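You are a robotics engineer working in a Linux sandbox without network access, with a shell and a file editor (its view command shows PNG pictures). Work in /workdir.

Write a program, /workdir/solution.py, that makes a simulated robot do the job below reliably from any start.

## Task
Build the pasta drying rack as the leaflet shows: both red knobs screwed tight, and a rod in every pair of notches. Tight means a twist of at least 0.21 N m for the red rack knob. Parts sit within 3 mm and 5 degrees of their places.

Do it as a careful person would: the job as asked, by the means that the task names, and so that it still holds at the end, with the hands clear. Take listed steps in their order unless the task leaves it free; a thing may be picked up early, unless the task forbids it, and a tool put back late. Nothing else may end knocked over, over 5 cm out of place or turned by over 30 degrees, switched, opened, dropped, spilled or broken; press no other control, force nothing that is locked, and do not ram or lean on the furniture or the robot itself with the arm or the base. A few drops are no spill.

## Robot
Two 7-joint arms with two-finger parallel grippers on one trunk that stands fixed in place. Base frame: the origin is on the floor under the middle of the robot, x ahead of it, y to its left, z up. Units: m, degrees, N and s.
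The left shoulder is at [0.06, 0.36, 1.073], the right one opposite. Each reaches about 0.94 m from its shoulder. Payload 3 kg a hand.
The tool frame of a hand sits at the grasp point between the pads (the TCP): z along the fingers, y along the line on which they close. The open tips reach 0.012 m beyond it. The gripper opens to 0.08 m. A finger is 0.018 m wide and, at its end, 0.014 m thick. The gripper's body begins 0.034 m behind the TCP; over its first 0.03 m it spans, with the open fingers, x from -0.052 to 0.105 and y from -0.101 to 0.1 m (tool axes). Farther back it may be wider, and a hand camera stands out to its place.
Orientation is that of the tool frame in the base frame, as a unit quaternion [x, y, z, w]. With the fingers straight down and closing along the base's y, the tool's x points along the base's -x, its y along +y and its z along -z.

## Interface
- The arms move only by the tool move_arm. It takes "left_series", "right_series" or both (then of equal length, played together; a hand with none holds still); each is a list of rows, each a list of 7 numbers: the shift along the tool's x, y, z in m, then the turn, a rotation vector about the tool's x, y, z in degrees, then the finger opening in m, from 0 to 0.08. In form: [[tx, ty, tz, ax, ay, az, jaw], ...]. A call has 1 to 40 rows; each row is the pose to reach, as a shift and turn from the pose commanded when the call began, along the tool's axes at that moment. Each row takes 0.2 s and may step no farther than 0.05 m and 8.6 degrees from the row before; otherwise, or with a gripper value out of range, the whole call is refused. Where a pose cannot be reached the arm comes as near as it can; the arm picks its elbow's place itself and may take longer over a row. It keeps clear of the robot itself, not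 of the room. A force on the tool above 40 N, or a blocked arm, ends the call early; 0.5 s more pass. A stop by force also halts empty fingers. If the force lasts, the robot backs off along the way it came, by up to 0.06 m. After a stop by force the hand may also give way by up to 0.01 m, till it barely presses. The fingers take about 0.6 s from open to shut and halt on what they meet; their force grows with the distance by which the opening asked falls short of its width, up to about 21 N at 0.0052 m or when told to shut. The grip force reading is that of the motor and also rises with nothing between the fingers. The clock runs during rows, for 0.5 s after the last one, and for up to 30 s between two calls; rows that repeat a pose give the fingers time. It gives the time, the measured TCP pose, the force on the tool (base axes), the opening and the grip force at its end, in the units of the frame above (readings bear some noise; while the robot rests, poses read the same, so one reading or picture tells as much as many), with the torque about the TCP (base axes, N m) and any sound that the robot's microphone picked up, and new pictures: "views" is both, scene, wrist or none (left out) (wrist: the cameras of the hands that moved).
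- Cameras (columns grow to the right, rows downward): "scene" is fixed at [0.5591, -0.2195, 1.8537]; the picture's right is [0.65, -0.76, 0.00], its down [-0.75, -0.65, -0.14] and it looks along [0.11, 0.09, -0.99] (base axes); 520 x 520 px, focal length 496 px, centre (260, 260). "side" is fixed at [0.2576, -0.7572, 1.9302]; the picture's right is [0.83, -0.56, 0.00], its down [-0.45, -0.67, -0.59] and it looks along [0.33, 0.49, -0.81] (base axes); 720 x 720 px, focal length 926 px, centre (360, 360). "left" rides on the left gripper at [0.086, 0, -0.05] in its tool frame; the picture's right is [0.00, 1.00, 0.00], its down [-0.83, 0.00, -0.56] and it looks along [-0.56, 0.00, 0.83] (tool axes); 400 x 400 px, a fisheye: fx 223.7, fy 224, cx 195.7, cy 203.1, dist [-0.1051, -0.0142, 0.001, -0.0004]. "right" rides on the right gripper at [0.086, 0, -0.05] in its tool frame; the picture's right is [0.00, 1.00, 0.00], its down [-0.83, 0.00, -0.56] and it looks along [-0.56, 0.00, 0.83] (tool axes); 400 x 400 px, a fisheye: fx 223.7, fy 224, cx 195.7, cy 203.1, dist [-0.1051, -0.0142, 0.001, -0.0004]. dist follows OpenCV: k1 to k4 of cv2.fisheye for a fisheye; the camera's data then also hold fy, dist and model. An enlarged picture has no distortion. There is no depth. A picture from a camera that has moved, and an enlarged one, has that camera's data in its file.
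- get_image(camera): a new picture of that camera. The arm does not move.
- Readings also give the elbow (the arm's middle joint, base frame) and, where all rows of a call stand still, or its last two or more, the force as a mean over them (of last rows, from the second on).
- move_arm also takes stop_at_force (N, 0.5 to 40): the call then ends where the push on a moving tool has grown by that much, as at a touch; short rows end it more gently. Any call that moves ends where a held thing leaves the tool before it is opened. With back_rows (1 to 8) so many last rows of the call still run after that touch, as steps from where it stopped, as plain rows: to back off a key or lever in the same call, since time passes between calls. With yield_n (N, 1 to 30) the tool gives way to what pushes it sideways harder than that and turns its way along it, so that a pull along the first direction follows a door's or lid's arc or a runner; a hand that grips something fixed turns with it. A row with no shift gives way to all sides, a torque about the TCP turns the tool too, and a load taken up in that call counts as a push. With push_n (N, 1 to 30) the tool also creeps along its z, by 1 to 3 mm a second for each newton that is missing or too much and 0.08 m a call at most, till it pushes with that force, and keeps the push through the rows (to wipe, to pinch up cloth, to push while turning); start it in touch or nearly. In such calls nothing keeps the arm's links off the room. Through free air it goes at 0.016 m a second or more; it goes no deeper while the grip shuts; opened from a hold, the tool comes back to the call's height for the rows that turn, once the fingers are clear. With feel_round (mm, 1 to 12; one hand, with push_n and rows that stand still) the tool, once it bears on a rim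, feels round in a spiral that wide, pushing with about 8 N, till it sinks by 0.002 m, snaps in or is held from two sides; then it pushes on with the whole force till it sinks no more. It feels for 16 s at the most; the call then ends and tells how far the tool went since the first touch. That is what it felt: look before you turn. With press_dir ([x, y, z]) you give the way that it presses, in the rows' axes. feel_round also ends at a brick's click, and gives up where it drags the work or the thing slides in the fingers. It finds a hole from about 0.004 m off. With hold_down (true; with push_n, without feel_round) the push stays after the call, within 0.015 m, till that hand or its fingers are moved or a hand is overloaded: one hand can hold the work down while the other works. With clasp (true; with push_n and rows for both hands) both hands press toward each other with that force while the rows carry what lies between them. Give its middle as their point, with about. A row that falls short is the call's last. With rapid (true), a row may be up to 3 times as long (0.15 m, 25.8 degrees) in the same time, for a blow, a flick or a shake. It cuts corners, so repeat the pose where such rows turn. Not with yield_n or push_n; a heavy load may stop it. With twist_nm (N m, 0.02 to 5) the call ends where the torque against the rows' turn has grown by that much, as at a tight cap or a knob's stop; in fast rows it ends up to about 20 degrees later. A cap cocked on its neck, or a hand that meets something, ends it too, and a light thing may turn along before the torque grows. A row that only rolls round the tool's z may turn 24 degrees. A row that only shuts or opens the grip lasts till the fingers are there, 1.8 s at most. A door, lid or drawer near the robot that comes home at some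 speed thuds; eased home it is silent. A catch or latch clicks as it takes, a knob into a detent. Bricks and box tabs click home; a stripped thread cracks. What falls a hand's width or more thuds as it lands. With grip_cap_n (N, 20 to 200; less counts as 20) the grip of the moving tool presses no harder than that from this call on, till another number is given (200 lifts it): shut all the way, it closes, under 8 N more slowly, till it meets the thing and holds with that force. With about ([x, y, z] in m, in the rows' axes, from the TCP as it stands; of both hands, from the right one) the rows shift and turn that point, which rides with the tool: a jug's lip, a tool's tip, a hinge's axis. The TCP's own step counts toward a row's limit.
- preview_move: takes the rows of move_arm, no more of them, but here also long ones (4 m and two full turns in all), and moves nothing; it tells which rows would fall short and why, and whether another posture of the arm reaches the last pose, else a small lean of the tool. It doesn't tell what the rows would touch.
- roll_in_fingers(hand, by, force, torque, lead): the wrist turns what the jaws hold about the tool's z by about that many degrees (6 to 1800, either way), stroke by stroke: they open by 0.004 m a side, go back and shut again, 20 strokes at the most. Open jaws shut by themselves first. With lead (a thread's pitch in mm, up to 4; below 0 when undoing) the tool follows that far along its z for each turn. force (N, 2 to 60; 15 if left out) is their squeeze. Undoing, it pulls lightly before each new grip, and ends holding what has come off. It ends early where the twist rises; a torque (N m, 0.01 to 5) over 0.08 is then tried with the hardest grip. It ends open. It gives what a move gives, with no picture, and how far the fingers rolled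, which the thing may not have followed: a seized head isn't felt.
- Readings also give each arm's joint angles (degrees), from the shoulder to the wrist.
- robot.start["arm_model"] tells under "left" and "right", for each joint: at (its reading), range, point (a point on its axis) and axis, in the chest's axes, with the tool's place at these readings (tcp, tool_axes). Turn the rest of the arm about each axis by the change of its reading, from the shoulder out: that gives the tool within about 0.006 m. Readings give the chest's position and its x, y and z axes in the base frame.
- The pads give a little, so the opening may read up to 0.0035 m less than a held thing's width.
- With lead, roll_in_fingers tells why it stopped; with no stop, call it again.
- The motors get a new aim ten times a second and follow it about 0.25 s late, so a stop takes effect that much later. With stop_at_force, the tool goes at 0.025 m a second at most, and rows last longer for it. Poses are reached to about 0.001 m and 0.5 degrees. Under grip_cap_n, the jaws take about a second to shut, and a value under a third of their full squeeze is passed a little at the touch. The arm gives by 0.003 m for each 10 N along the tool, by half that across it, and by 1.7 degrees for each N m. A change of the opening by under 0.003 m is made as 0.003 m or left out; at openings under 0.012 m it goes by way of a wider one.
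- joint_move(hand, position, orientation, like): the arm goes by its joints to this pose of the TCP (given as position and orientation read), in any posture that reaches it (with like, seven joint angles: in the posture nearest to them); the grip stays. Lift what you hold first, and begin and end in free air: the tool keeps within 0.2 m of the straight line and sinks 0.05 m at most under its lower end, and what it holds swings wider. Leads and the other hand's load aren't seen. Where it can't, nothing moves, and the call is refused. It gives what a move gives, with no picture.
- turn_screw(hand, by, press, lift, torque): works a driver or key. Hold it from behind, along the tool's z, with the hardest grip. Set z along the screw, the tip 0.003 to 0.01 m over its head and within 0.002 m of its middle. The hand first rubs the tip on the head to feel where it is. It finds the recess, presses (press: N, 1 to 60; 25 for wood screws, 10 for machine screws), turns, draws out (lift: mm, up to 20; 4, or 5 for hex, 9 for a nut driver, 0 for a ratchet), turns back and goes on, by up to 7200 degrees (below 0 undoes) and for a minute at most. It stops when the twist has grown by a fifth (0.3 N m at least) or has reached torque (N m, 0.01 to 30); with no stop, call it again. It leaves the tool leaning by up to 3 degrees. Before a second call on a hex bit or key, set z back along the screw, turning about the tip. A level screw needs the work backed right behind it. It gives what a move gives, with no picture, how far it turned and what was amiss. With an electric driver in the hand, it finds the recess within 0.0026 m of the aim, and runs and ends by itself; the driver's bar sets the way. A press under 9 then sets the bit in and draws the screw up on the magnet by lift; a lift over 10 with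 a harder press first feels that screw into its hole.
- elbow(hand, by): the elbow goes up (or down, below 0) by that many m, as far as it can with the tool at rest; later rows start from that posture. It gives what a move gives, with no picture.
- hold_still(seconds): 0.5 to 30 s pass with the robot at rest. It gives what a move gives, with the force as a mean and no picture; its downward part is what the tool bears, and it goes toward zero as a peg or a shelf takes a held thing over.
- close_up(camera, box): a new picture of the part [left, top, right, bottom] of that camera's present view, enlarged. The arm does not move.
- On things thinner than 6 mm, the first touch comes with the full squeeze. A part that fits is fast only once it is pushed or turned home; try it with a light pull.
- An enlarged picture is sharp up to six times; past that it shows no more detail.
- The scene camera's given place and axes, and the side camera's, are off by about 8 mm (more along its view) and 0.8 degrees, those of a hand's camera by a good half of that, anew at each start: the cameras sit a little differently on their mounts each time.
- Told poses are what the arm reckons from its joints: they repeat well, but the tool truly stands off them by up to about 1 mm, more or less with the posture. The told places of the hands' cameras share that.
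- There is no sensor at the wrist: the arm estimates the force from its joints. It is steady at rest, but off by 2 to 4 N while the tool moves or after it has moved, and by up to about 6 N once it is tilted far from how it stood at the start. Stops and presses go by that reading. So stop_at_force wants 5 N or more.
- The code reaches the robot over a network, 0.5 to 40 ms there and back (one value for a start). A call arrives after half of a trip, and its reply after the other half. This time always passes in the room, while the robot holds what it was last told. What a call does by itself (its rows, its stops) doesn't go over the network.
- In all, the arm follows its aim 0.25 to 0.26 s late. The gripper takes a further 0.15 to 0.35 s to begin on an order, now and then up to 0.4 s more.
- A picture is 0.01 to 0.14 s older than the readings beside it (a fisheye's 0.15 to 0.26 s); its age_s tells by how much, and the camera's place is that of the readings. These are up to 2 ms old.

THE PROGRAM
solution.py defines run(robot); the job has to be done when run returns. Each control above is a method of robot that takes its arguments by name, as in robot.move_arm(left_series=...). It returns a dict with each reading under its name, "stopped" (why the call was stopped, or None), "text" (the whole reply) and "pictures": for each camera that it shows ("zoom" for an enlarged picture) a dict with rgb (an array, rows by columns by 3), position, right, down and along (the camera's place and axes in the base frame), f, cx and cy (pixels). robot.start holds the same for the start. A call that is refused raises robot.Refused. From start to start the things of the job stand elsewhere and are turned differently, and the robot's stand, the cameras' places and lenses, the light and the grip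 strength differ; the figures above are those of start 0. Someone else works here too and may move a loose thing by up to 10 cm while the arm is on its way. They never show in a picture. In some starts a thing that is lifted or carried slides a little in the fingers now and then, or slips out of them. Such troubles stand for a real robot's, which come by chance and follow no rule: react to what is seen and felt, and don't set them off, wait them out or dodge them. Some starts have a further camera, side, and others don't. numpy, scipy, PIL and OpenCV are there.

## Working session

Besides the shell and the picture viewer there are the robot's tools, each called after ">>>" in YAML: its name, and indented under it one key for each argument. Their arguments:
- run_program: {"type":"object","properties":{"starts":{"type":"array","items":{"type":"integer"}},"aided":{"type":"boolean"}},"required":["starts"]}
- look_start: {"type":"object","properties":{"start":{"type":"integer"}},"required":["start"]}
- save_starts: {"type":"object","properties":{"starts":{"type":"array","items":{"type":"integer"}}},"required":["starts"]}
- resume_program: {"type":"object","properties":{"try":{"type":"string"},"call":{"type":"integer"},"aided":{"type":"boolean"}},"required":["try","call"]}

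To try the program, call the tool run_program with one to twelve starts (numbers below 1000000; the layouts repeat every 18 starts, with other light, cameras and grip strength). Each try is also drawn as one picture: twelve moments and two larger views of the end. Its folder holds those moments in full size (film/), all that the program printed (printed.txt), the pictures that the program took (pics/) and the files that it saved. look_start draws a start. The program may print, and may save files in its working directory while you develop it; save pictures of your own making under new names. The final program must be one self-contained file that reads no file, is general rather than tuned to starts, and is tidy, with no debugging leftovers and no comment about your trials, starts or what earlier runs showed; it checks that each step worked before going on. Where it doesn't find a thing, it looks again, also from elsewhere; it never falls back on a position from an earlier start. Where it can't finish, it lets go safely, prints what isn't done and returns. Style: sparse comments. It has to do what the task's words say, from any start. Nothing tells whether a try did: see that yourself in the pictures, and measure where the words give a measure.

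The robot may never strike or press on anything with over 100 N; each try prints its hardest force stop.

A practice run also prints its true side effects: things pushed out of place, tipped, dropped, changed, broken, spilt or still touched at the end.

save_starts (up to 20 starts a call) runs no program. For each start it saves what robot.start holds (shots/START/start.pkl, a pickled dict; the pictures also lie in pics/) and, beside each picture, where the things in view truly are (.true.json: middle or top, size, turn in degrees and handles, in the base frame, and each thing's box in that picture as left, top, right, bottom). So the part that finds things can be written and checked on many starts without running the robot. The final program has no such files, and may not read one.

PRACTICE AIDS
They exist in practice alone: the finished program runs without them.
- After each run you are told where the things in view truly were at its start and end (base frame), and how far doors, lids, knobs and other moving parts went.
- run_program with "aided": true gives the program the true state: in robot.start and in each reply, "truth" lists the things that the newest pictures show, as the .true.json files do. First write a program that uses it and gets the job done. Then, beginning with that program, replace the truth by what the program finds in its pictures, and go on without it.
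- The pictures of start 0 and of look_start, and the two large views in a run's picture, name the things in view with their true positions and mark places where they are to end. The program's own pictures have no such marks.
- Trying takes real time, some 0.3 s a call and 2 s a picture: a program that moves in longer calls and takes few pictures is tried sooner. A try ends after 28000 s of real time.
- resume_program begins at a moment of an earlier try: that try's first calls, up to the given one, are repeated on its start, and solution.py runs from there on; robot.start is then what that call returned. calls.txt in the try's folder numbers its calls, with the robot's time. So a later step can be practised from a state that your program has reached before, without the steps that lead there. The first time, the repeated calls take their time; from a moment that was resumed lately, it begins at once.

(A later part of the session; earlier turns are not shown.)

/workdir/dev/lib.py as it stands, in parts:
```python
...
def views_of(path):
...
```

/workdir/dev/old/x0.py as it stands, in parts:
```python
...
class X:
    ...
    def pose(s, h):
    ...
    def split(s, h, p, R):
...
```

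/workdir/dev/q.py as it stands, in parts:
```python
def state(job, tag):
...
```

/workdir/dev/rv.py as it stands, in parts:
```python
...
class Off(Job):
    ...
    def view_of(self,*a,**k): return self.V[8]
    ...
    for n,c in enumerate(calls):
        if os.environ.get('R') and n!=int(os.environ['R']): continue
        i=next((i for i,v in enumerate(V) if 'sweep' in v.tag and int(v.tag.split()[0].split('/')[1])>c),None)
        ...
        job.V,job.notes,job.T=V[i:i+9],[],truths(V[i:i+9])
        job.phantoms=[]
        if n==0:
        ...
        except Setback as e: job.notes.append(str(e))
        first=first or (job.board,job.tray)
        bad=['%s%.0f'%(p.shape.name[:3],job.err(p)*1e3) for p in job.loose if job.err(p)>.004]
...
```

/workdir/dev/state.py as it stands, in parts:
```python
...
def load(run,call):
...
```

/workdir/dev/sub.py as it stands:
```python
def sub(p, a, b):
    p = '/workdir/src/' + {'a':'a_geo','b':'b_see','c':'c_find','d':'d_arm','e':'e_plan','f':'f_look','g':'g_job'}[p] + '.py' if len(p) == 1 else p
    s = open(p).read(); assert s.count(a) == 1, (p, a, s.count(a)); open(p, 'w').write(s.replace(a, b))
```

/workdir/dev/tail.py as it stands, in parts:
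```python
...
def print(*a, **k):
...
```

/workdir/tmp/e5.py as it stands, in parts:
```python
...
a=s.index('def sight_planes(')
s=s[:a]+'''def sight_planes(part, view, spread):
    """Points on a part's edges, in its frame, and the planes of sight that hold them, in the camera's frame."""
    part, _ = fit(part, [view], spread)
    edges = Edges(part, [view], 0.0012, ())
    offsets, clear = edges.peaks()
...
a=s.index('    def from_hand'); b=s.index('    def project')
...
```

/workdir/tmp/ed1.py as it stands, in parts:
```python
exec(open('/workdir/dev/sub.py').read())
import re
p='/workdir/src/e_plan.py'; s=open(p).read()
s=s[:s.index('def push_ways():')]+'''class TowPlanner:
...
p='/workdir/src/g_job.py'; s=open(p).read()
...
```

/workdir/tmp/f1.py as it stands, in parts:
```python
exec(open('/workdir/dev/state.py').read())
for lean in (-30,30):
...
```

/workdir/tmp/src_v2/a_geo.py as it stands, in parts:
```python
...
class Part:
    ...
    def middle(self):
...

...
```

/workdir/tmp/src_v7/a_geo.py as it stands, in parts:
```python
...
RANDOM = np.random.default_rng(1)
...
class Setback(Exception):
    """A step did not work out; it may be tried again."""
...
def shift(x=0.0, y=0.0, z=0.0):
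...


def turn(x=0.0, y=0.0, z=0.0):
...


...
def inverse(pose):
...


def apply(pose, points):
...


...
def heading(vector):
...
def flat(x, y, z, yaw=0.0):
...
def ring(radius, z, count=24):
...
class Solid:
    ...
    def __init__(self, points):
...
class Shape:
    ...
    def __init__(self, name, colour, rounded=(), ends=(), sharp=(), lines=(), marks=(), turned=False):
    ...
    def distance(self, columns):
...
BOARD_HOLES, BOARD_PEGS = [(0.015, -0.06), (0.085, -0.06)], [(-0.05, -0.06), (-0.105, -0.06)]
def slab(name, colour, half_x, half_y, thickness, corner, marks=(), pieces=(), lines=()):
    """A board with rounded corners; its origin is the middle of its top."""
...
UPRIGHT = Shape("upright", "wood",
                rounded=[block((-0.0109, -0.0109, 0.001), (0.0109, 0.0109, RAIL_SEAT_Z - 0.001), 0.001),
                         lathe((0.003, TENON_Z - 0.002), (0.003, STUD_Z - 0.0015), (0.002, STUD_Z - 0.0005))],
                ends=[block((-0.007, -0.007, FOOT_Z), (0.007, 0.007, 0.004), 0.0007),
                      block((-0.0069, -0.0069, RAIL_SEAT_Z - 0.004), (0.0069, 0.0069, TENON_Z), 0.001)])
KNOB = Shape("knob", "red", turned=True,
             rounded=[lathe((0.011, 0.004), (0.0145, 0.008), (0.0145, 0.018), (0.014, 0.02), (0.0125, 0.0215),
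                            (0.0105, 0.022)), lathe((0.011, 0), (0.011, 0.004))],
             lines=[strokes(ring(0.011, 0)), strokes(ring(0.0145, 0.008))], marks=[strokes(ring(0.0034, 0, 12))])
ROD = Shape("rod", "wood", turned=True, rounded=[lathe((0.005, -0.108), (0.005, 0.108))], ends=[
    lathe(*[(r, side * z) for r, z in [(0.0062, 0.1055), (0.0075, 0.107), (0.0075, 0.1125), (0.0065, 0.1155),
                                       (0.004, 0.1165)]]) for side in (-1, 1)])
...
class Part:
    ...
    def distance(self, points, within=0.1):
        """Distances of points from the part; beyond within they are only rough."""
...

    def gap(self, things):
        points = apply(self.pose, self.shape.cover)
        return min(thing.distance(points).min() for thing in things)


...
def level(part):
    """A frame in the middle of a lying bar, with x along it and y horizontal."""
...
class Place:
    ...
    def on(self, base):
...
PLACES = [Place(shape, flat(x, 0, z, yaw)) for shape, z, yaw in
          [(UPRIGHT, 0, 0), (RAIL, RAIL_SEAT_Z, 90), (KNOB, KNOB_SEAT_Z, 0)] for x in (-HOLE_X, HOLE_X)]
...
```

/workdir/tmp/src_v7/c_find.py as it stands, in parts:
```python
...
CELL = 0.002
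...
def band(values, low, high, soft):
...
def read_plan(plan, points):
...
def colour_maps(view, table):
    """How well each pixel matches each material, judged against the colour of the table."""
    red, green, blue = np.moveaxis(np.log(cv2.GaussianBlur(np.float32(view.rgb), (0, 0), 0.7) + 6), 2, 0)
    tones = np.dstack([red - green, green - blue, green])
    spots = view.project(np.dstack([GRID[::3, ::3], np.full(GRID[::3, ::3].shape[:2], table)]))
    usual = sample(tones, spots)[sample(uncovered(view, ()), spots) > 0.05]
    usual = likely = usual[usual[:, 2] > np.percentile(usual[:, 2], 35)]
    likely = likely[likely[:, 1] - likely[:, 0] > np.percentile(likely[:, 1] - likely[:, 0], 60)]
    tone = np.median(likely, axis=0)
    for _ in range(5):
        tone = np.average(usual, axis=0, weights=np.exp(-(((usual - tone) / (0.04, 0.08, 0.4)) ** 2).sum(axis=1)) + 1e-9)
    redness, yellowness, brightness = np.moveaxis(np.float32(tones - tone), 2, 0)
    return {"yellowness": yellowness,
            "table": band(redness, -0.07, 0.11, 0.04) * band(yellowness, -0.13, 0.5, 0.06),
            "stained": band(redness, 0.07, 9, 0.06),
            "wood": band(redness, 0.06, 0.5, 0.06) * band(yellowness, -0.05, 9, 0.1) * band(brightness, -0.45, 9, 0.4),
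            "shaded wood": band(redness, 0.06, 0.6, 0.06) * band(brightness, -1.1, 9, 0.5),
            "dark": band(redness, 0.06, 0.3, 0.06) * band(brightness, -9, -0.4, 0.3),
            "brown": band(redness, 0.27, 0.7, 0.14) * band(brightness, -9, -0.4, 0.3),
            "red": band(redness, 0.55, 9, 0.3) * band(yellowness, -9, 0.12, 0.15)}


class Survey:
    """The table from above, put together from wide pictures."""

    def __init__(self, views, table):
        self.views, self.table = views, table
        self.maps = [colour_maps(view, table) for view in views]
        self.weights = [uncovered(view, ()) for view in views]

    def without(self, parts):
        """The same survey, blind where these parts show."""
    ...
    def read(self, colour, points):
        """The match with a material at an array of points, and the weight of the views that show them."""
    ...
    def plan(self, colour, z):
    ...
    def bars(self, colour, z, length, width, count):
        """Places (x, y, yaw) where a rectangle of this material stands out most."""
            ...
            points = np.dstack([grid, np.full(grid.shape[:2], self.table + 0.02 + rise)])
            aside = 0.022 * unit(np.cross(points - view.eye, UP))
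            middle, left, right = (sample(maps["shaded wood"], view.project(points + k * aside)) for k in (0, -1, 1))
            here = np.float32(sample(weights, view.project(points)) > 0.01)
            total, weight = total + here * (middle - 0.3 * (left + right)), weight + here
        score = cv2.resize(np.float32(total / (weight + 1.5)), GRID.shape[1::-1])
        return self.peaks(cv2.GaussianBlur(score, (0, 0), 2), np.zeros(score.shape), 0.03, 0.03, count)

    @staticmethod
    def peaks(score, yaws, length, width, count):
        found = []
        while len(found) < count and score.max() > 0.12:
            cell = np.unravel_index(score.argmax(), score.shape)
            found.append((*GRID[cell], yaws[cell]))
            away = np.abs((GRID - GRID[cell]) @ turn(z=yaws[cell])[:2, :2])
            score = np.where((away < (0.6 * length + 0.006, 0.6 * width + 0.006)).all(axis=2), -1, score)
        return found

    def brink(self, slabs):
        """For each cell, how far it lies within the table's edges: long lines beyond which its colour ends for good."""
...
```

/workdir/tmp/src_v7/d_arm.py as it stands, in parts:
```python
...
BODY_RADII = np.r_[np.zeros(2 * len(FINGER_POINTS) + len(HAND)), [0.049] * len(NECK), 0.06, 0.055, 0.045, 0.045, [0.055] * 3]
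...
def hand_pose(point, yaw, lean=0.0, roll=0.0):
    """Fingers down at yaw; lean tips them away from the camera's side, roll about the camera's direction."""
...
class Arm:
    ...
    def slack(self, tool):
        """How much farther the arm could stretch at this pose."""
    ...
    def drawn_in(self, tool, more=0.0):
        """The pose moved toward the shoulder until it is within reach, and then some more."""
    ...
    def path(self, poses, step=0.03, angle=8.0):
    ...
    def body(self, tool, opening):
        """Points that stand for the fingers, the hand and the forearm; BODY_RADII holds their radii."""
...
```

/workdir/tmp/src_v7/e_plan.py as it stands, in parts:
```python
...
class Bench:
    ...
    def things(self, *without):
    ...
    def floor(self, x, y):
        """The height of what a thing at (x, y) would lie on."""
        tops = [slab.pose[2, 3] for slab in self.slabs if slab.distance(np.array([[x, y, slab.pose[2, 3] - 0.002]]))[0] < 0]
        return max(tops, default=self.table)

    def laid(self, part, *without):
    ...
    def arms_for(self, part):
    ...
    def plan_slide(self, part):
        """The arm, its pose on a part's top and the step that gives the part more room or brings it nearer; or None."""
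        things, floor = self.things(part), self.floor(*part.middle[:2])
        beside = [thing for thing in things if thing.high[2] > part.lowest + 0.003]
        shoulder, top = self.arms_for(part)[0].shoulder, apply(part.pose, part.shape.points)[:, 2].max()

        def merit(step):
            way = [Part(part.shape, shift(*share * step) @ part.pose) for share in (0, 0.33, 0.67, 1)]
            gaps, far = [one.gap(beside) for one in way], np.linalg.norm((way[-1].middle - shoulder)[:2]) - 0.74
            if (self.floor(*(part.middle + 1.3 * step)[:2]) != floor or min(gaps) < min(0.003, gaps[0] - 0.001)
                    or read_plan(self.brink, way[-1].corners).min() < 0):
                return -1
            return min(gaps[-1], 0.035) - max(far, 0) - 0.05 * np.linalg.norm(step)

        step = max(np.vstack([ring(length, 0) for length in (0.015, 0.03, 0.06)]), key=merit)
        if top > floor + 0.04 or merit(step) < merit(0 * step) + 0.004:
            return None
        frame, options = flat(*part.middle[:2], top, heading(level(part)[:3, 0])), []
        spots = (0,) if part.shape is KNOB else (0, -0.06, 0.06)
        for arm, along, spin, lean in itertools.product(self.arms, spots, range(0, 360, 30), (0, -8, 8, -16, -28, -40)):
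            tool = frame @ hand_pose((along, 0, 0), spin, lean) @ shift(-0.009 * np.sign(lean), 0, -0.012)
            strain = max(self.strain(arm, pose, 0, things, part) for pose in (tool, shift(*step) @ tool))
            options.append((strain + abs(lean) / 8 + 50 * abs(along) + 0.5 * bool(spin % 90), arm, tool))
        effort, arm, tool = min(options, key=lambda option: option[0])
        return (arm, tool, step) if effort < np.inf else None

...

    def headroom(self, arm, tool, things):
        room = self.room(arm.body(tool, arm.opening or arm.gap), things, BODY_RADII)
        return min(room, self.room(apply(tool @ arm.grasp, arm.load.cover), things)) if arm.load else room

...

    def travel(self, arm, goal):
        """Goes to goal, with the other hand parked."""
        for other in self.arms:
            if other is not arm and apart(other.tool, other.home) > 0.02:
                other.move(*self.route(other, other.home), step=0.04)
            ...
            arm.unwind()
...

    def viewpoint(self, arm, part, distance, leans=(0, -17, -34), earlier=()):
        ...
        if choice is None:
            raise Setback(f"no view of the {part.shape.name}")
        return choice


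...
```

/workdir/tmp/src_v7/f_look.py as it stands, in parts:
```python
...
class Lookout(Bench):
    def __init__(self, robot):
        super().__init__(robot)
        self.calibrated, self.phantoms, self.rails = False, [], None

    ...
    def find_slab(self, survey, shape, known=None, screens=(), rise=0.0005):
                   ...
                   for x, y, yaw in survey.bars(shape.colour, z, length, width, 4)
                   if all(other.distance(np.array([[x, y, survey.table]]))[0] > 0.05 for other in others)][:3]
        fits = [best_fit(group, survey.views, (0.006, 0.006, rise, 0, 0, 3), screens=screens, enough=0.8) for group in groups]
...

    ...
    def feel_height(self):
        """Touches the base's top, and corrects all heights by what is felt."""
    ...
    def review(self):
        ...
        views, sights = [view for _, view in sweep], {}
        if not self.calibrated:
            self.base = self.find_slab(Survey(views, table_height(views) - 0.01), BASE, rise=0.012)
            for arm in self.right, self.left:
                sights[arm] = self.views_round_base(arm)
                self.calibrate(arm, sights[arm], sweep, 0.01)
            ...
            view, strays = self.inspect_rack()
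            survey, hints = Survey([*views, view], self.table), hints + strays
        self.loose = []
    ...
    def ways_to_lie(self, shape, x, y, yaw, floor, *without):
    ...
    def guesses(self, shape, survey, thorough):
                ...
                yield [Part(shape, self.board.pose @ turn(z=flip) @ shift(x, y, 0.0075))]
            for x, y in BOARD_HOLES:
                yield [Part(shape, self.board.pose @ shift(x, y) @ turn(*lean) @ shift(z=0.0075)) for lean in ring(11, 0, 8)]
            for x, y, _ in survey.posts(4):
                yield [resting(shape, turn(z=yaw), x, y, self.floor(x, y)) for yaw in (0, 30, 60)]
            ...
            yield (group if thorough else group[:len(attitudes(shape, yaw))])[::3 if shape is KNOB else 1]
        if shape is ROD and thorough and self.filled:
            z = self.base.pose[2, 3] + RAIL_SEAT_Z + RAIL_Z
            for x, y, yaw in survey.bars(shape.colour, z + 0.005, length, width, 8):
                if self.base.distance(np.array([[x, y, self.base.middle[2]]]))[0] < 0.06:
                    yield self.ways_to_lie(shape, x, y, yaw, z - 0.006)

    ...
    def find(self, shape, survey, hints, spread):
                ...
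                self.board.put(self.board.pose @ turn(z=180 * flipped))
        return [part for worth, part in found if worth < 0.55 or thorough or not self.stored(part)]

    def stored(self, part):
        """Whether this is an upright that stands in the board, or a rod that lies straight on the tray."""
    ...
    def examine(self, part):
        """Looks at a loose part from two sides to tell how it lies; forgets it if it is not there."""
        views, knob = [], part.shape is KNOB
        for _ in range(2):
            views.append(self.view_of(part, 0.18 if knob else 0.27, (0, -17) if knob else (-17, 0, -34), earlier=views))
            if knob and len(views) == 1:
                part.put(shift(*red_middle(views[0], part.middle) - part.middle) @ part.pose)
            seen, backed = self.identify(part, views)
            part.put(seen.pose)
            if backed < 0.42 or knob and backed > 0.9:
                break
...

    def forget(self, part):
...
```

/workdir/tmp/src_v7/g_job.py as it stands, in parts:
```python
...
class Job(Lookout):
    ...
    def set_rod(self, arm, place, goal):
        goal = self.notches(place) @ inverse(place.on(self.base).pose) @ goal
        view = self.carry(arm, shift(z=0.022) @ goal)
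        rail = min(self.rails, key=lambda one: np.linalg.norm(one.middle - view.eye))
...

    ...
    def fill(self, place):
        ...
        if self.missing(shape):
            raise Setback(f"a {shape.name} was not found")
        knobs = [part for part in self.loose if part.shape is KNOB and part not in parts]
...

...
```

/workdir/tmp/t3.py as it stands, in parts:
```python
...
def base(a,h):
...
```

View /workdir/tmp/a.png

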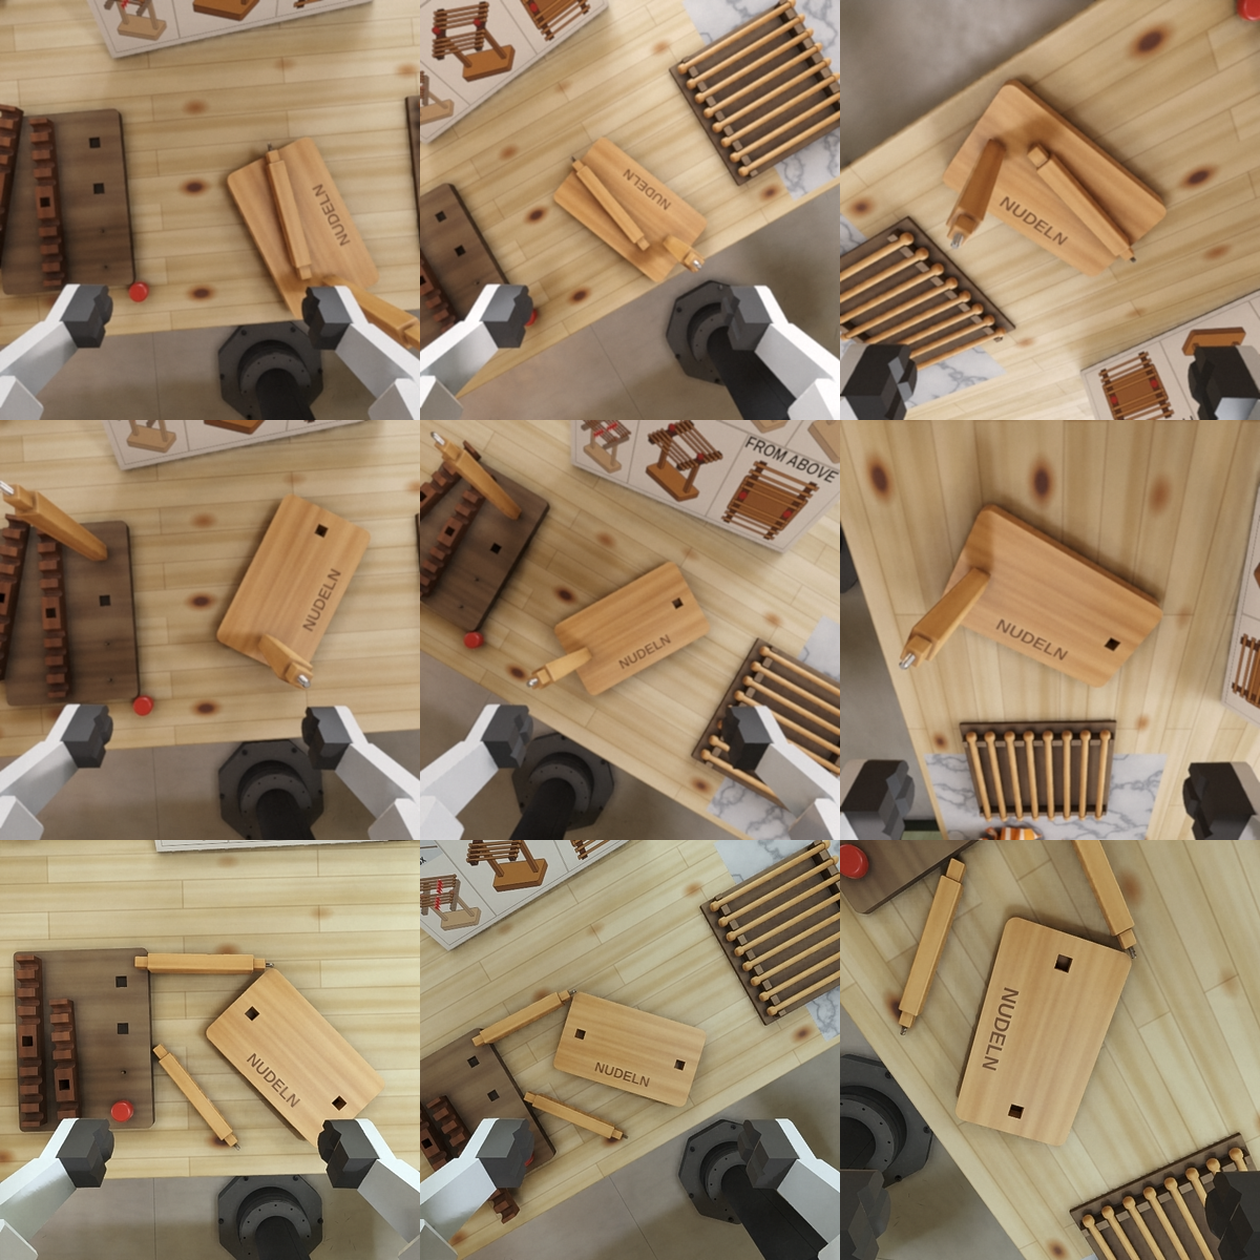

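```bash
cd /workdir; cat > tmp/e1.py <<'E'
exec(open('/workdir/dev/sub.py').read())
sub('c','''    return {"yellowness": yellowness,
''','''    wooden = band(redness, 0.06, 0.6, 0.06) * band(brightness, -1.1, 9, 0.5)
    return {"yellowness": yellowness,
''')
sub('c','''            "shaded wood": band(redness, 0.06, 0.6, 0.06) * band(brightness, -1.1, 9, 0.5),
''','''            "shaded wood": wooden,
            "raised wood": wooden * band(brightness - cv2.GaussianBlur(brightness, (0, 0), 0.025 * view.f), 0.03, 9, 0.25),
''')
sub('c','''    def __init__(self, views, table):
        self.views, self.table = views, table
''','''    def __init__(self, views, table, clutter=0.0):
        self.views, self.table, self.clutter = views, table, clutter
''')
sub('c','''    @staticmethod
    def peaks(score, yaws, length, width, count):
        found = []
''','''    def patches(self):
        """Where wide patches of the parts' colours lie."""
        dense = cv2.GaussianBlur(self.plan("stained", self.table + 0.01), (0, 0), 0.025 / CELL) > 0.5
        return np.float32(cv2.dilate(np.uint8(dense), np.ones((25, 25))))

    def peaks(self, score, yaws, length, width, count):
        found, score = [], score * (1 - 0.6 * self.clutter)
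''')
sub('f','''self.calibrated, self.phantoms, self.rails = False, [], None''','''self.calibrated, self.phantoms, self.rails, self.clutter = False, [], None, 0.0''')
sub('f','''Survey([*views, view], self.table), hints + strays''','''Survey([*views, view], self.table, self.clutter), hints + strays''')
sub('f','''        if not self.calibrated:
            self.feel_height()
''','''        if not self.calibrated:
            self.clutter = survey.without(self.things()).patches()
            self.feel_height()
''')
E
python tmp/e1.py; cat > tmp/rel.py <<'E'
exec(open('/workdir/dev/state.py').read())
ims=[]
for run,c in [('042_start31',484),('042_start24',417)]:
    V=views_of(f'/workdir/runs/{run}/log.pkl'); job=load(run,c)
    i=next(i for i,v in enumerate(V) if 'sweep' in v.tag and int(v.tag.split()[0].split('/')[1])>c)
    s=Survey(V[i:i+8],.7405).without(job.rack); print(V[i].f,V[i].rgb.shape)
    print([(t['centre'],t['yaw'],t['tilt']) for t in V[i+7].entry['truth'] if 'upright' in t['name']])
    st=sorted(int(f.split('/')[-1][:-4]) for f in glob.glob(f'/workdir/runs/{run}/states/*'))
    j1=load(run,st[1]); s0=Survey(V[:7],.7405).without(j1.things()); s.clutter=s0.patches()
    for col,z in ('raised wood',.045),('wood',.04):
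        print(col,np.round([b for b in s.bars(col,.7405+z,.17,.022,20) if job.base.distance(np.array([[*b[:2],.76]]))[0]<.1],3).tolist())
    ims+=[np.uint8(255*p[::-1,::-1]) for p in (s.plan('raised wood',.785),s0.plan('stained',.75)*.6+.4*s.clutter)]
cv2.imwrite('/workdir/tmp/a.png',np.vstack(ims))
E
python tmp/rel.py
```

```text
240.0 (400, 400, 3)
[([0.728, 0.095, 0.781], -80.0, 90), ([0.615, 0.036, 0.85], -156.0, 0)]
raised wood [[0.732, 0.096, 10.0], [0.71, 0.134, 20.0], [0.626, 0.074, 12.5], [0.738, 0.06, 10.0], [0.608, 0.098, 20.0], [0.606, 0.02, 110.0]]
wood [[0.71, 0.136, 22.5], [0.748, 0.032, 22.5], [0.792, 0.124, 110.0], [0.746, 0.13, 7.5], [0.672, 0.038, 25.0], [0.734, 0.094, 10.0], [0.642, 0.046, 150.0], [0.602, 0.028, 110.0], [0.61, 0.094, 22.5], [0.77, 0.062, 47.5], [0.66, 0.058, 0.0], [0.646, -0.008, 20.0], [0.62, 0.036, 127.5], [0.626, 0.078, 40.0]]
240.0 (400, 400, 3)
[([0.873, 0.249, 0.768], 87.0, 87), ([0.676, 0.264, 0.751], -53.0, 90)]
raised wood [[0.87, 0.25, 87.5], [0.682, 0.262, 37.5], [0.672, 0.144, 45.0], [0.8, 0.204, 132.5], [0.752, 0.218, 42.5], [0.76, 0.338, 50.0]]
wood [[0.874, 0.26, 87.5], [0.682, 0.262, 37.5], [0.814, 0.19, 130.0], [0.794, 0.1, 42.5], [0.67, 0.14, 45.0], [0.782, 0.166, 100.0], [0.692, 0.076, 170.0], [0.69, 0.108, 47.5], [0.66, 0.044, 132.5], [0.75, 0.214, 40.0], [0.758, 0.146, 100.0], [0.736, 0.122, 162.5], [0.704, 0.094, 167.5], [0.802, 0.166, 155.0], [0.806, 0.142, 65.0], [0.848, 0.18, 65.0]]
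```

View /workdir/tmp/a.png

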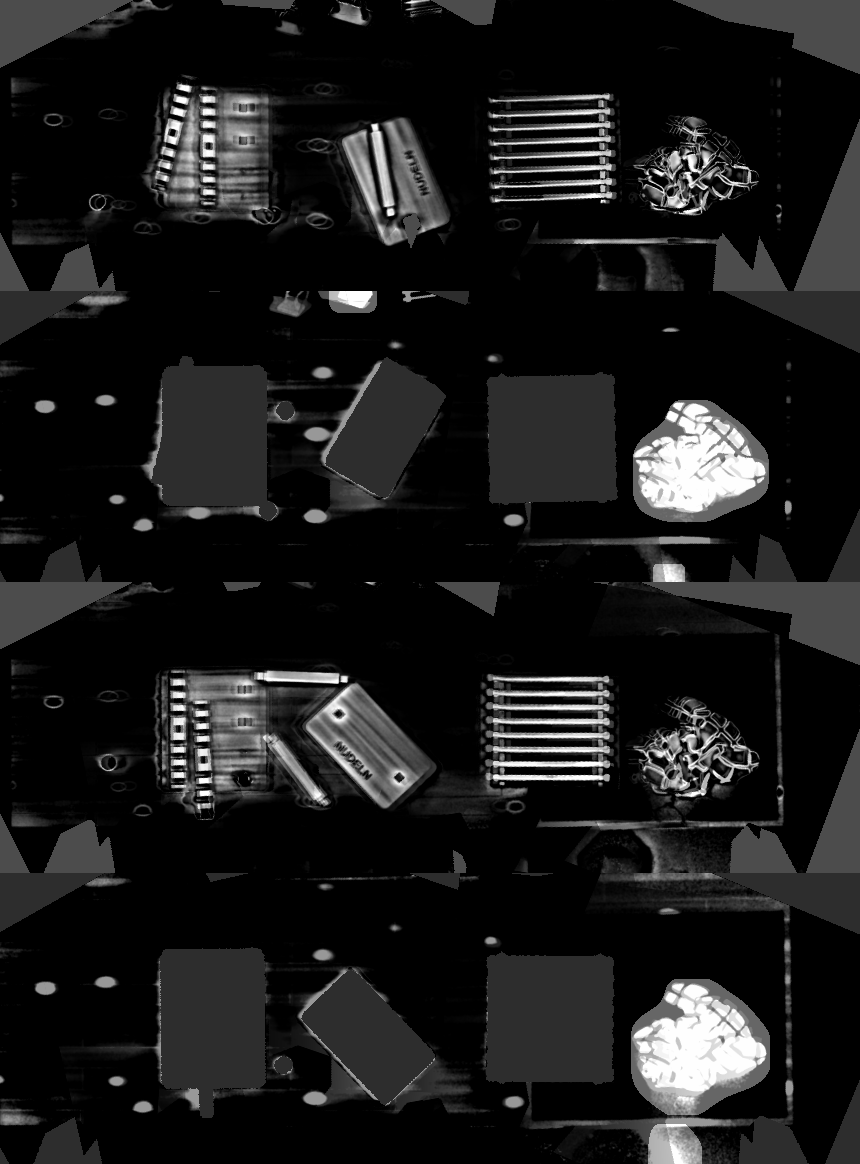

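```bash
cd /workdir; cat src/d_arm.py | sed -n 1,202p; sed -n 1,30p src/a_geo.py
```

```text
# ---------------------------------------------------------------- the arms

DOWN = np.diag([-1.0, 1.0, -1.0, 1.0])
FINGER_POINTS = np.array([(x * wide, y * thick, z) for x in (-1, -0.5, 0, 0.5, 1) for y in (0, 0.33, 0.67, 1)
                          for z, wide, thick in [(0.012, 0.009, 0.014), (0.006, 0.009, 0.015), (0, 0.009, 0.016),
                                                 (-0.008, 0.009, 0.019), (-0.02, 0.011, 0.026)]])
HAND = np.vstack([
    skin((-0.02, -0.099, -0.034), (0.02, 0.099, -0.034), 0.008),
    skin((-0.02, -0.099, -0.06), (0.02, 0.099, -0.046), 0.015),
    skin((-0.028, -0.101, -0.11), (0.028, 0.101, -0.07), 0.02),
    skin((-0.032, -0.095, -0.15), (0.032, 0.095, -0.13), 0.022),
    skin((-0.053, -0.02, -0.088), (-0.026, 0.02, -0.046), 0.014),
    skin((0.03, -0.006, -0.095), (0.09, 0.006, -0.068), 0.014),
    apply(shift(0.086, 0, -0.05) @ turn(y=-34), skin((-0.013, -0.013, -0.026), (0.013, 0.013, 0), 0.009))])
NECK = np.array([(0, 0, z) for z in np.arange(-0.12, -0.27, -0.024)])
BODY_RADII = np.r_[np.zeros(2 * len(FINGER_POINTS) + len(HAND)), [0.049] * len(NECK), 0.06, 0.055, 0.045, 0.045, [0.055] * 3]
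UPPER_ARM, FOREARM, HUB, WRIST = 0.3266, 0.3928, 0.207, 0.088
HOME_JOINTS = [-25, 12, 0, 98, 0, 68, -85]


def hand_pose(point, yaw, lean=0.0, roll=0.0):
    """Fingers down at yaw; lean tips them away from the camera's side, roll about the camera's direction."""
    return flat(*point, yaw) @ turn(x=roll) @ turn(y=-lean) @ DOWN


def slant(tool):
    return angle_between(tool[:3, 2], -UP)


class Arm:
    def __init__(self, bench, side):
        self.bench, self.side, self.sign = bench, side, 1 if side == "left" else -1
        start = bench.robot.start
        chest = np.array(start["chest position"])
        self.shoulder = chest + np.array(start["arm_model"][side]["point"][0]) @ np.array(start["chest axes"])
        self.home = hand_pose(self.shoulder + (0.57, 0.26 * self.sign, 0.02), -60 * self.sign)
        self.lens = start["pictures"][side]
        camera = shift(*self.lens["position"])
        camera[:3, :3] = Rotation.from_matrix(np.c_[self.lens["right"], self.lens["down"], self.lens["along"]]).as_matrix()
        self.mount = inverse(self.tool) @ camera
        self.opening = min(self.gap, 0.08)
        self.load = self.grasp = None

    def reading(self, name):
        return self.bench.readings[f"{self.side}_{name}"]

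    @property
    def tool(self):
        pose = shift(*self.reading("position"))
        pose[:3, :3] = Rotation.from_quat(self.reading("orientation")).as_matrix()
        return pose

    @property
    def gap(self):
        return self.reading("finger_gap")

    @property
    def twist(self):
        return self.reading("torque")[2]

    @property
    def carried(self):
        return Part(self.load, self.tool @ self.grasp)

    def bearing(self, point):
        return heading(point - self.shoulder)

    def mid_yaw(self, point):
        """The hand's yaw at which the last joint is in the middle of its range."""
        return self.bearing(point) - 45 * self.sign

    def wrist(self, tool):
        axis = tool[:3, 2]
        hub = tool[:3, 3] - HUB * axis
        back = self.shoulder - hub
        return hub + WRIST * unit(back - (back @ axis) * axis)

    def forearm(self, tool):
        """The direction from the wrist up the forearm."""
        back = self.shoulder - self.wrist(tool)
        span, way = np.linalg.norm(back), unit(back)
        bend = np.arccos(np.clip((FOREARM ** 2 + span ** 2 - UPPER_ARM ** 2) / (2 * FOREARM * span), -1, 1)) + 0.21
        return np.cos(bend) * way + np.sin(bend) * unit(UP - way[2] * way)

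    def slack(self, tool):
        """How much farther the arm could stretch at this pose."""
        return UPPER_ARM + FOREARM - np.linalg.norm(self.wrist(tool) - self.shoulder)

    def coordinates(self, tool):
        """Position, swing and spin of the tool; the spin is unwound about the middle of the last joint's range."""
        axis = np.array([tool[1, 2], -tool[0, 2], 0])
        swing = unit(axis) * np.degrees(np.arctan2(np.linalg.norm(axis), -tool[2, 2]))
        middle = self.mid_yaw(tool[:3, 3])
        return np.r_[tool[:3, 3], swing, middle + wrap(heading((turn(*-swing) @ tool @ DOWN)[:3, 0]) - middle)]

    def winding(self, tool):
        return self.coordinates(tool)[6] - self.mid_yaw(tool[:3, 3])

    def reaches(self, tool, slack=0.008):
        return self.slack(tool) > slack and abs(self.winding(tool)) < 152

    def drawn_in(self, tool, more=0.0):
        """The pose moved toward the shoulder until it is within reach, and then some more."""
        inward = unit((self.shoulder - tool[:3, 3]) * (1, 1, 0))
        for _ in range(4):
            tool = shift(*inward * np.clip(0.015 - self.slack(tool), 0, 0.1)) @ tool
        return shift(*inward * more) @ tool

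    def path(self, poses, step=0.03, angle=8.0):
        rows = []
        for one, other in itertools.pairwise(map(self.coordinates, poses)):
            change = other - one
            count = max(np.linalg.norm(change[:3]) / step, (np.linalg.norm(change[3:6]) + abs(change[6])) / angle)
            for c in np.linspace(one, other, max(1, int(np.ceil(count))) + 1)[1:]:
                rows.append(shift(*c[:3]) @ turn(*c[3:6]) @ turn(z=c[6]) @ DOWN)
        return rows

    def body(self, tool, opening):
        """Points that stand for the fingers, the hand and the forearm; BODY_RADII holds their radii."""
        finger, wrist, along = FINGER_POINTS + (0, opening / 2, 0), self.wrist(tool), self.forearm(tool)
        inner = self.sign * unit(np.cross(self.shoulder - wrist, tool[:3, 2]))
        balls = [wrist + sideways * inner + back * along for sideways, back in
                 [(0, 0), (0.075, 0), (0.08, 0.06), (0.08, 0.12), (0, 0.1), (0, 0.18), (0, 0.26)]]
        return np.vstack([apply(tool, np.vstack([finger, finger * (1, -1, 1), HAND, NECK])), balls])

    def play(self, rows, **options):
        """Plays rows of move_arm; where the options ask for a stop, it tells whether one came."""
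        series = [[*map(float, row), float(self.opening)] for row in rows]
        reply = self.bench.call("move_arm", **{f"{self.side}_series": series}, **options)
        if reply["stopped"] and (not options or "left the tool" in reply["stopped"]):
            raise Setback(reply["stopped"])
        return bool(reply["stopped"])

    def move(self, *poses, step=0.03, angle=8.0, **options):
        rows = self.path([self.tool, *poses], step, angle)
        for first in range(0, len(rows), 40):
            back = inverse(self.tool)
            if self.play([untwist(back @ row) for row in rows[first:first + 40]], **options):
                return True
        lacking = apart(self.tool, poses[-1])
        if lacking > 0.004 and "out of reach" in self.bench.readings["text"]:
            self.play([untwist(inverse(poses[-1]) @ row) for row in self.path([poses[-1], self.tool])])
            if lacking > 0.012:
                raise Setback(f"the {self.side} hand fell short")
        return False

    def unwind(self):
        """Sets straight the shoulder's joints, which wind up against each other over many moves."""
        self.bench.call("joint_move", hand=self.side, position=self.reading("position"),
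                        orientation=self.reading("orientation"), like=HOME_JOINTS)

    def settle(self, pose, step=0.01):
        """Goes to a pose and corrects what is left."""
        for _ in range(4):
            self.move(pose, pose, step=step)
            if apart(self.tool, pose) < 0.0004:
                break

    def bring(self, pose):
        """Takes the load to a pose."""
        self.settle(pose @ inverse(self.grasp))

    def lower(self, depth, force):
        return self.move(shift(z=-depth) @ self.tool, step=0.003, stop_at_force=force)

    def grip(self, opening):
        self.opening = opening
        self.play([np.zeros(6)])
        return self.gap

    def rest(self):
        self.bench.call("hold_still", seconds=0.5)

    def fisheye(self, points):
        seen = apply(inverse(self.tool @ self.mount), points)
        angle = np.arctan2(np.hypot(seen[:, 0], seen[:, 1]), seen[:, 2]).clip(max=1.0)
        radius = angle * np.polyval([*self.lens["dist"][::-1], 1], angle ** 2) * self.lens["f"]
        return unit(seen[:, :2]) * radius[:, None] + (self.lens["cx"], self.lens["cy"])

    def look(self, points=None, margin=6):
        """An enlarged picture of these points, or a wide one."""
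        centre = np.array([self.lens["cx"], self.lens["cy"]])
        half = widest = 0.56 * self.lens["f"]
        if points is not None:
            spots = self.fisheye(np.atleast_2d(points))
            half = np.clip(np.ptp(spots, axis=0).max() / 2 + margin, 30, widest)
            aside = (spots.min(axis=0) + spots.max(axis=0)) / 2 - centre
            centre = centre + unit(aside) * min(np.linalg.norm(aside), 0.83 * self.lens["f"] - half)
        reply = self.bench.call("close_up", camera=self.side, box=[*map(float, centre - half), *map(float, centre + half)])
        fingers = [Part(FINGER, self.tool @ turn(z=side) @ shift(y=self.gap / 2)) for side in (0, 180)]
        return View(reply["pictures"]["zoom"], self.tool, self.mount, [*fingers, Part(PALM, self.tool)])

    def look_at_load(self):
        points = apply(self.grasp, self.load.cover)
        return self.look(apply(self.tool, points[points[:, 0] > 0] if self.load is ROD else points), 16)

    def vantage(self, point, distance, yaw, lean=0.0):
        """The tool pose whose camera looks straight at point."""
        tool = hand_pose((0, 0, 0), yaw, lean)
        return shift(*(point - apply(tool @ self.mount, (0, 0, distance)))) @ tool


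"""Builds the pasta drying rack: base, two uprights, two rails, two knobs, eight rods.

Poses are 4x4 matrices in the base frame; lengths are in metres, angles in degrees.
"""
import contextlib
import copy
import itertools

import cv2
import numpy as np
from scipy.optimize import least_squares
from scipy.spatial import ConvexHull
from scipy.spatial.transform import Rotation

RANDOM = np.random.default_rng(1)
UP = np.array([0.0, 0.0, 1.0])


class Setback(Exception):
    """A step did not work out; it may be tried again."""


# ---------------------------------------------------------------- geometry

def shift(x=0.0, y=0.0, z=0.0):
    pose = np.eye(4)
    pose[:3, 3] = x, y, z
    return pose
```

```bash
cd /workdir; cat > tmp/e2.py <<'E'
exec(open('/workdir/dev/sub.py').read())
sub('a','''    """A step did not work out; it may be tried again."""
''','''    """A step did not work out; it may be tried again."""


class OutOfSight(Setback):
    """No camera can be brought to look at a part."""
''')
sub('e','''raise Setback(f"no view of the''','''raise OutOfSight(f"no view of the''')
sub('f','''        views, knob = [], part.shape is KNOB
        for _ in range(2):
            views.append(self.view_of(part, 0.18 if knob else 0.27, (0, -17) if knob else (-17, 0, -34), earlier=views))
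''','''        views, knob = [], part.shape is KNOB
        distance, leans = (0.18, (0, -17)) if knob else (0.27, (-17, 0, -34))
        for _ in range(2):
            try:
                views.append(self.view_of(part, distance, leans, earlier=views))
            except OutOfSight:
                return self.forget(part)
''')
sub('f','''if worth < 0.55 or thorough or not self.stored(part)]''','''if worth < (0.68 if shape is UPRIGHT else 0.55) or thorough
                or not self.stored(part)]''')
sub('f','''            for x, y in BOARD_HOLES:
                yield [Part(shape, self.board.pose @ shift(x, y) @ turn(*lean) @ shift(z=0.0075)) for lean in ring(11, 0, 8)]
''','''            holes = [self.board.pose @ shift(x, y) for x, y in BOARD_HOLES]
            holes += [place.on(self.base).pose for place in PLACES[:2] if place not in self.filled]
            for hole in holes:
                yield [Part(shape, hole @ turn(*lean) @ shift(z=0.009)) for lean in ring(10, 0, 8)]
''')
sub('f','''        if shape is ROD and thorough and self.filled:
''','''        if shape.colour == "wood" and thorough:
            spots = survey.bars("raised wood", self.base.pose[2, 3] + 0.7 * width, length, width, 12)
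            for x, y, yaw in [spot for spot in spots if self.near_base(*spot[:2]) < 0.1][:3]:
                yield self.ways_to_lie(shape, x, y, yaw, self.floor(x, y))
        if shape is ROD and thorough and self.filled:
''')
sub('f','''self.base.distance(np.array([[x, y, self.base.middle[2]]]))[0] < 0.06''','''self.base.range_of(x, y) < 0.06''')
sub('f','''self.near_base(*spot[:2])''','''self.base.range_of(*spot[:2])''')
sub('f','''other.distance(np.array([[x, y, survey.table]]))[0] > 0.05''','''other.range_of(x, y) > 0.05''')
sub('e','''        tops = [slab.pose[2, 3] for slab in self.slabs if slab.distance(np.array([[x, y, slab.pose[2, 3] - 0.002]]))[0] < 0]
        return max(tops, default=self.table)
''','''        return max((slab.pose[2, 3] for slab in self.slabs if slab.range_of(x, y) < 0), default=self.table)
''')
sub('a','''    def gap(self, things):
''','''    def range_of(self, x, y):
        """How far a spot on the table lies outside this slab."""
        return self.distance(np.array([[x, y, self.pose[2, 3] - 0.002]]))[0]

    def gap(self, things):
''')
sub('e','''        shoulder, top = self.arms_for(part)[0].shoulder, apply(part.pose, part.shape.points)[:, 2].max()
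''','''        shoulder, frame = self.arms_for(part)[0].shoulder, shift(*part.middle) if part.shape is KNOB else level(part)
        top = apply(inverse(frame) @ part.pose, part.shape.points)[:, 2].max()
''')
sub('e','''        if top > floor + 0.04 or merit''','''        if part.standing or part.middle[2] > floor + 0.04 or merit''')
sub('e','''        frame, options = flat(*part.middle[:2], top, heading(level(part)[:3, 0])), []
        spots = (0,) if part.shape is KNOB else (0, -0.06, 0.06)
''','''        options, spots = [], (0,) if part.shape is KNOB else (0, -0.06, 0.06)
''')
sub('e','''            tool = frame @ hand_pose((along, 0, 0), spin, lean) @ shift(-0.009 * np.sign(lean), 0, -0.012)
''','''            tips = hand_pose(apply(frame, (along, 0, top)), heading(level(part)[:3, 0]) + spin, lean)
            tool = tips @ shift(-0.009 * np.sign(lean), 0, -0.012)
''')
s=open('/workdir/src/e_plan.py').read()
a=s.index('    def headroom('); b=s.index('    def travel(')
s=s[:a]+'''    def headroom(self, arm, tool, things, sway=0.0):
        """The room round the hand and its load, which may swing in the fingers by sway radians."""
        room = self.room(arm.body(tool, arm.opening or arm.gap), things, BODY_RADII)
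        if arm.load:
            points = apply(arm.grasp, arm.load.cover)
            room = min(room, self.room(apply(tool, points), things, sway * np.linalg.norm(points, axis=1)))
        return room

    def ways(self, arm, start, goal):
        """Lists of poses from start to goal, the most direct first."""
        low = min(start[2, 3], goal[2, 3])
        detours = itertools.product(np.arange(0, 0.43, 0.035), (0, 0.08, 0.2), (0, 0.06, -0.06))
        for rise, inward, sideways in sorted(detours, key=lambda detour: np.abs(detour) @ (1, 1, 4)):
            one, other = (shift(y=sideways * (pose[2, 3] == low)) @ pose for pose in (start, goal))
            first, last = (shift(z=max(0, low + rise - pose[2, 3])) @ pose for pose in (one, other))
            vias = [arm.drawn_in(first), arm.drawn_in(first, inward), arm.drawn_in(last, inward), arm.drawn_in(last)]
            poses = [start, one, *vias, other, goal] if rise or inward or sideways else [start, goal]
            yield [pose for before, pose in itertools.pairwise(poses) if not np.allclose(before, pose)] or [goal]

    def over_table(self, poses):
        inside = read_plan(self.brink, np.array(poses)[:, :3, 3])
        return inside.min() > min(0.07, inside[0], inside[-1]) - 0.01

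    def route(self, arm, goal):
        """Poses that lead to goal over or round whatever is in the way; a load stays over the table if it can."""
        start, things = arm.tool, self.things()
        for margin, anywhere in (0.02, False), (0.008, False), (0.008, True), (0.003, True):
            ends = [(pose, self.headroom(arm, pose, things, 7 * margin) - 0.002) for pose in (start, goal)]

            def passable(row):
                wanted = min(margin, *(room + 0.15 * np.hypot(*(row - pose)[:2, 3]) for pose, room in ends))
                return (arm.slack(row) > min(0.003, arm.slack(start))
                        and self.headroom(arm, row, things, 7 * margin) > wanted)

            for poses in self.ways(arm, start, goal):
                if anywhere or not arm.load or self.over_table([start, *poses]):
                    rows = arm.path([start, *poses], 0.015, 6)
                    if all(passable(rows[i]) for i in RANDOM.permutation(len(rows))):
                        return poses
        raise Setback(f"no clear way for the {arm.side} hand")

'''+s[b:]
open('/workdir/src/e_plan.py','w').write(s)
sub('g','''shift(z=0.022) @ goal)''','''shift(z=0.03) @ goal)''')
sub('g','''raise Setback(f"a {shape.name} was not found")''','''raise Setback(f"one {shape.name} was not found")''')
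sub('/workdir/dev/rv.py','job.phantoms=[]','job.phantoms=[]; job.clutter=CL if n else 0.0')
sub('/workdir/dev/rv.py','''        first=first or''','''        if n==0: CL=Survey(job.V[:7],.7405).without(job.things()).patches()
        first=first or''')
sub('/workdir/dev/rv.py',"n!=int(os.environ['R'])","n and str(n) not in os.environ['R'].split(',')")
E
python tmp/e2.py; cat dev/mock.py | head -70
(R=2,3,5,6 timeout 550 python dev/rv.py 042_start31 > tmp/o1.txt 2>&1 &  R=4 timeout 250 python dev/rv.py 042_start24 > tmp/o2.txt 2>&1; R=1,3 timeout 250 python dev/rv.py 042_start35 >> tmp/o2.txt 2>&1; wait); cat tmp/o1.txt tmp/o2.txt
```

```text
exec(open('/workdir/dev/lib.py').read())
import types, traceback
def true_parts(T):
    P=[]
    for n,ts in T.items():
      for t in ts:
        c=np.array(t['centre'])
        if 'upright' in n: P.append(Part(UPRIGHT,flat(*c,t['yaw'])@shift(z=-.0795)))
        if 'rail' in n: P.append(Part(RAIL,flat(*c,t['yaw']+90)@turn(x=t['tilt'])@shift(z=-.009)))
        if 'knob' in n: P.append(Part(KNOB,flat(*c,t['yaw'])@turn(x=t['tilt'])@shift(z=-.011)))
        if 'drying rod' in n: P.append(Part(ROD,flat(*c,t['yaw'])@turn(x=t['tilt'])))
    return P
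def fit(part,views,spread,frame=None,screens=()): return Part(part.shape,part.pose.copy()),1.0
Arm.look=lambda self,*a,**k: types.SimpleNamespace(eye=(self.tool@self.mount)[:3,3])
class R:
    class Refused(Exception): pass
class Mock(Job):
    def __init__(self,s):
        r=R(); r.start=pickle.load(open(f'/workdir/shots/{s}/start.pkl','rb')); self.s=s
        super().__init__(r); self.readings=dict(r.start,text=''); self.rows=0; self.notes=[]; self.first=True; self.worst=1; self.t0=time.time()
    def call(self,name,**a):
        for arm in self.arms:
            rows=a.get(arm.side+'_series')
            if rows:
                T=arm.tool; self.rows+=len(rows)+2.5
                for r in rows: self.worst=min(self.worst,arm.slack(T@twist(np.array(r[:6]))))
                P=T@twist(np.array(rows[-1][:6]))
                self.readings[arm.side+'_position']=P[:3,3]; self.readings[arm.side+'_orientation']=Rotation.from_matrix(P[:3,:3]).as_quat()
                self.readings[arm.side+'_finger_gap']=rows[-1][6] or self.width
        return dict(stopped=None,text='')
    def review(self):
        self.sweep()
        if not self.first: return
        self.first=False
        T=truth_of(self.s); self.table=.74; self.loose=true_parts(T); b=T['pasta rack base'][0]
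        self.base=Part(BASE,flat(*b['centre'],b['yaw'])@shift(z=.015))
        U=sorted([p.middle for p in self.loose if p.shape is UPRIGHT],key=lambda m:m[0])
        self.board=Part(BOARD,flat(*U[0][:2],.756,heading(U[1]-U[0]))@shift(-.015,.06))
        rods=[p for p in self.loose if p.shape is ROD]
        self.tray=Part(TRAY,flat(*np.mean([r.middle for r in rods],axis=0)[:2],.744,90+heading(rods[0].pose[:3,2])))
        left=self.tray.middle[1]+1.08
        self.brink=np.float32(np.minimum(GRID[...,0]-.552,min(left,.74)-GRID[...,1])); self.ground=np.float32(np.minimum(self.brink,np.minimum(.98-GRID[...,0],GRID[...,1]+.3)))
        if os.environ.get('LIE'):
            shape=SH[os.environ['LIE']]; rng=np.random.default_rng(self.s+int(os.environ.get('SEED',0))); self.loose.remove(next(p for p in self.loose if p.shape is shape))
            while True:
                x,y,yaw=rng.uniform((.62,.05,0),(.85,.52,360)) if shape is not ROD else rng.uniform((.62,-.35,0),(.85,.1,360))
                A=attitudes(shape,yaw); p=self.laid(resting(shape,A[rng.integers(len(A))],x,y,self.floor(x,y)))
                if min(t.distance(apply(p.pose,shape.cover)).min() for t in self.loose if t.standing)>.002: break
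            self.loose.append(p); self.notes.append('LIE(%.2f,%.2f,%.3f yaw%d tilt%d)'%(*p.middle,yaw,p.tilt))
        for p in self.loose:
            if p.shape in (RAIL,KNOB): self.view_of(p,.18 if p.shape is KNOB else .27)
    def examine(self,part):
        self.view_of(part,.18 if part.shape is KNOB else .27)
        x,y,_=part.middle
        if part.shape is KNOB:
            A=turn() if part.tilt<40 else turn(x=180) if part.tilt>150 else turn(z=heading(part.pose[:3,2]))@turn(y=90)
            part.put(resting(KNOB,A,x,y,.74).pose)
        elif getattr(self,'tipping',0): part.put(resting(RAIL,turn(z=heading(part.pose[:3,0]))@turn(x=90*(part.tilt>135)),x,y,.74).pose)
        elif self.floor(x,y)==.74: part.put(shift(z=.74-part.lowest)@part.pose)
    def slide(self,r):
        self.width=0; low=Arm.lower; Arm.lower=lambda a,d,f: low(a,.006,f) or True
        ok=super().slide(r); Arm.lower=low
        if ok: self.notes.append('slide')
        return ok
    def tip(self,r):
        self.tipping=1; ok=super().tip(r); self.tipping=0
        if ok: self.notes.append('tip')
        return ok
    def take(self,arm,part,hold):
        self.width=np.mean(WIDTHS[part.shape]); super().take(arm,part,hold); self.pick='%s%s%d'%(part.shape.name[:3],arm.side[0].upper(),slant(hold))
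042_start31 2 15s board [0.77 0.43] 0 tray [ 0.766 -0.245] 1 rai~0 rai~0 kno~1 kno~1 | missing {} off []
042_start31 181 14s board [0.77 0.43] 0 tray [ 0.766 -0.245] 1 filled[] strays0 upr~1 upr~2 rai~0 rai~0 kno~1 kno~1 | missing {} off []
042_start31 260 12s board [0.77 0.43] 0 tray [ 0.766 -0.245] 1 filled[] strays0 upr~5 rai~0 rai~0 kno~1 kno~1 | missing {} off ['upr5']
042_start31 484 44s board [0.77 0.43] 0 tray [ 0.766 -0.245] 1 filled[1] strays0 upr!220@0.69,-0.17 rai~1 rai~0 kno~1 kno~1 upr!313@1.03,0.04 upr~1 | missing {} off []
042_start31 553 35s board [0.77 0.43] 0 tray [ 0.766 -0.245] 1 filled[1] strays0 upr!309@0.84,0.38 rai~1 rai~0 kno~1 kno~1 upr~1 | missing {} off []
042_start24 2 15s board [0.769 0.433] 0 tray [ 0.77  -0.241] -0 rod~1 rod~2 rod~1 rod~2 rod~1 rai~1 rai~1 kno~1 kno~1 | missing {} off []
042_start24 417 31s board [0.768 0.433] 0 tray [ 0.771 -0.241] 0 filled[] strays0 upr~1 upr!24@0.88,0.27 rod~1 rod~2 rod~1 rod~1 rod~2 rod~4 rod~1 rai~1 rai~1 kno~1 kno~1 upr~0 | missing {} off ['rod4']
042_start35 2 15s board [0.738 0.378] -3 tray [ 0.768 -0.277] 1 rai~0 rai~1 kno~1 kno~1 | missing {} off []
042_start35 83 32s board [0.737 0.378] -3 tray [ 0.767 -0.277] 1 filled[] strays0 upr!87@0.73,0.33 rai~1 rai~0 kno~1 kno~1 upr~11 | missing {} off ['upr11']
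042_start35 207 23s board [0.737 0.378] -3 tray [ 0.767 -0.277] 1 filled[] strays0 upr~12 upr~18 rai~0 rai~0 kno~1 kno~1 | missing {} off ['upr12', 'upr18']
```

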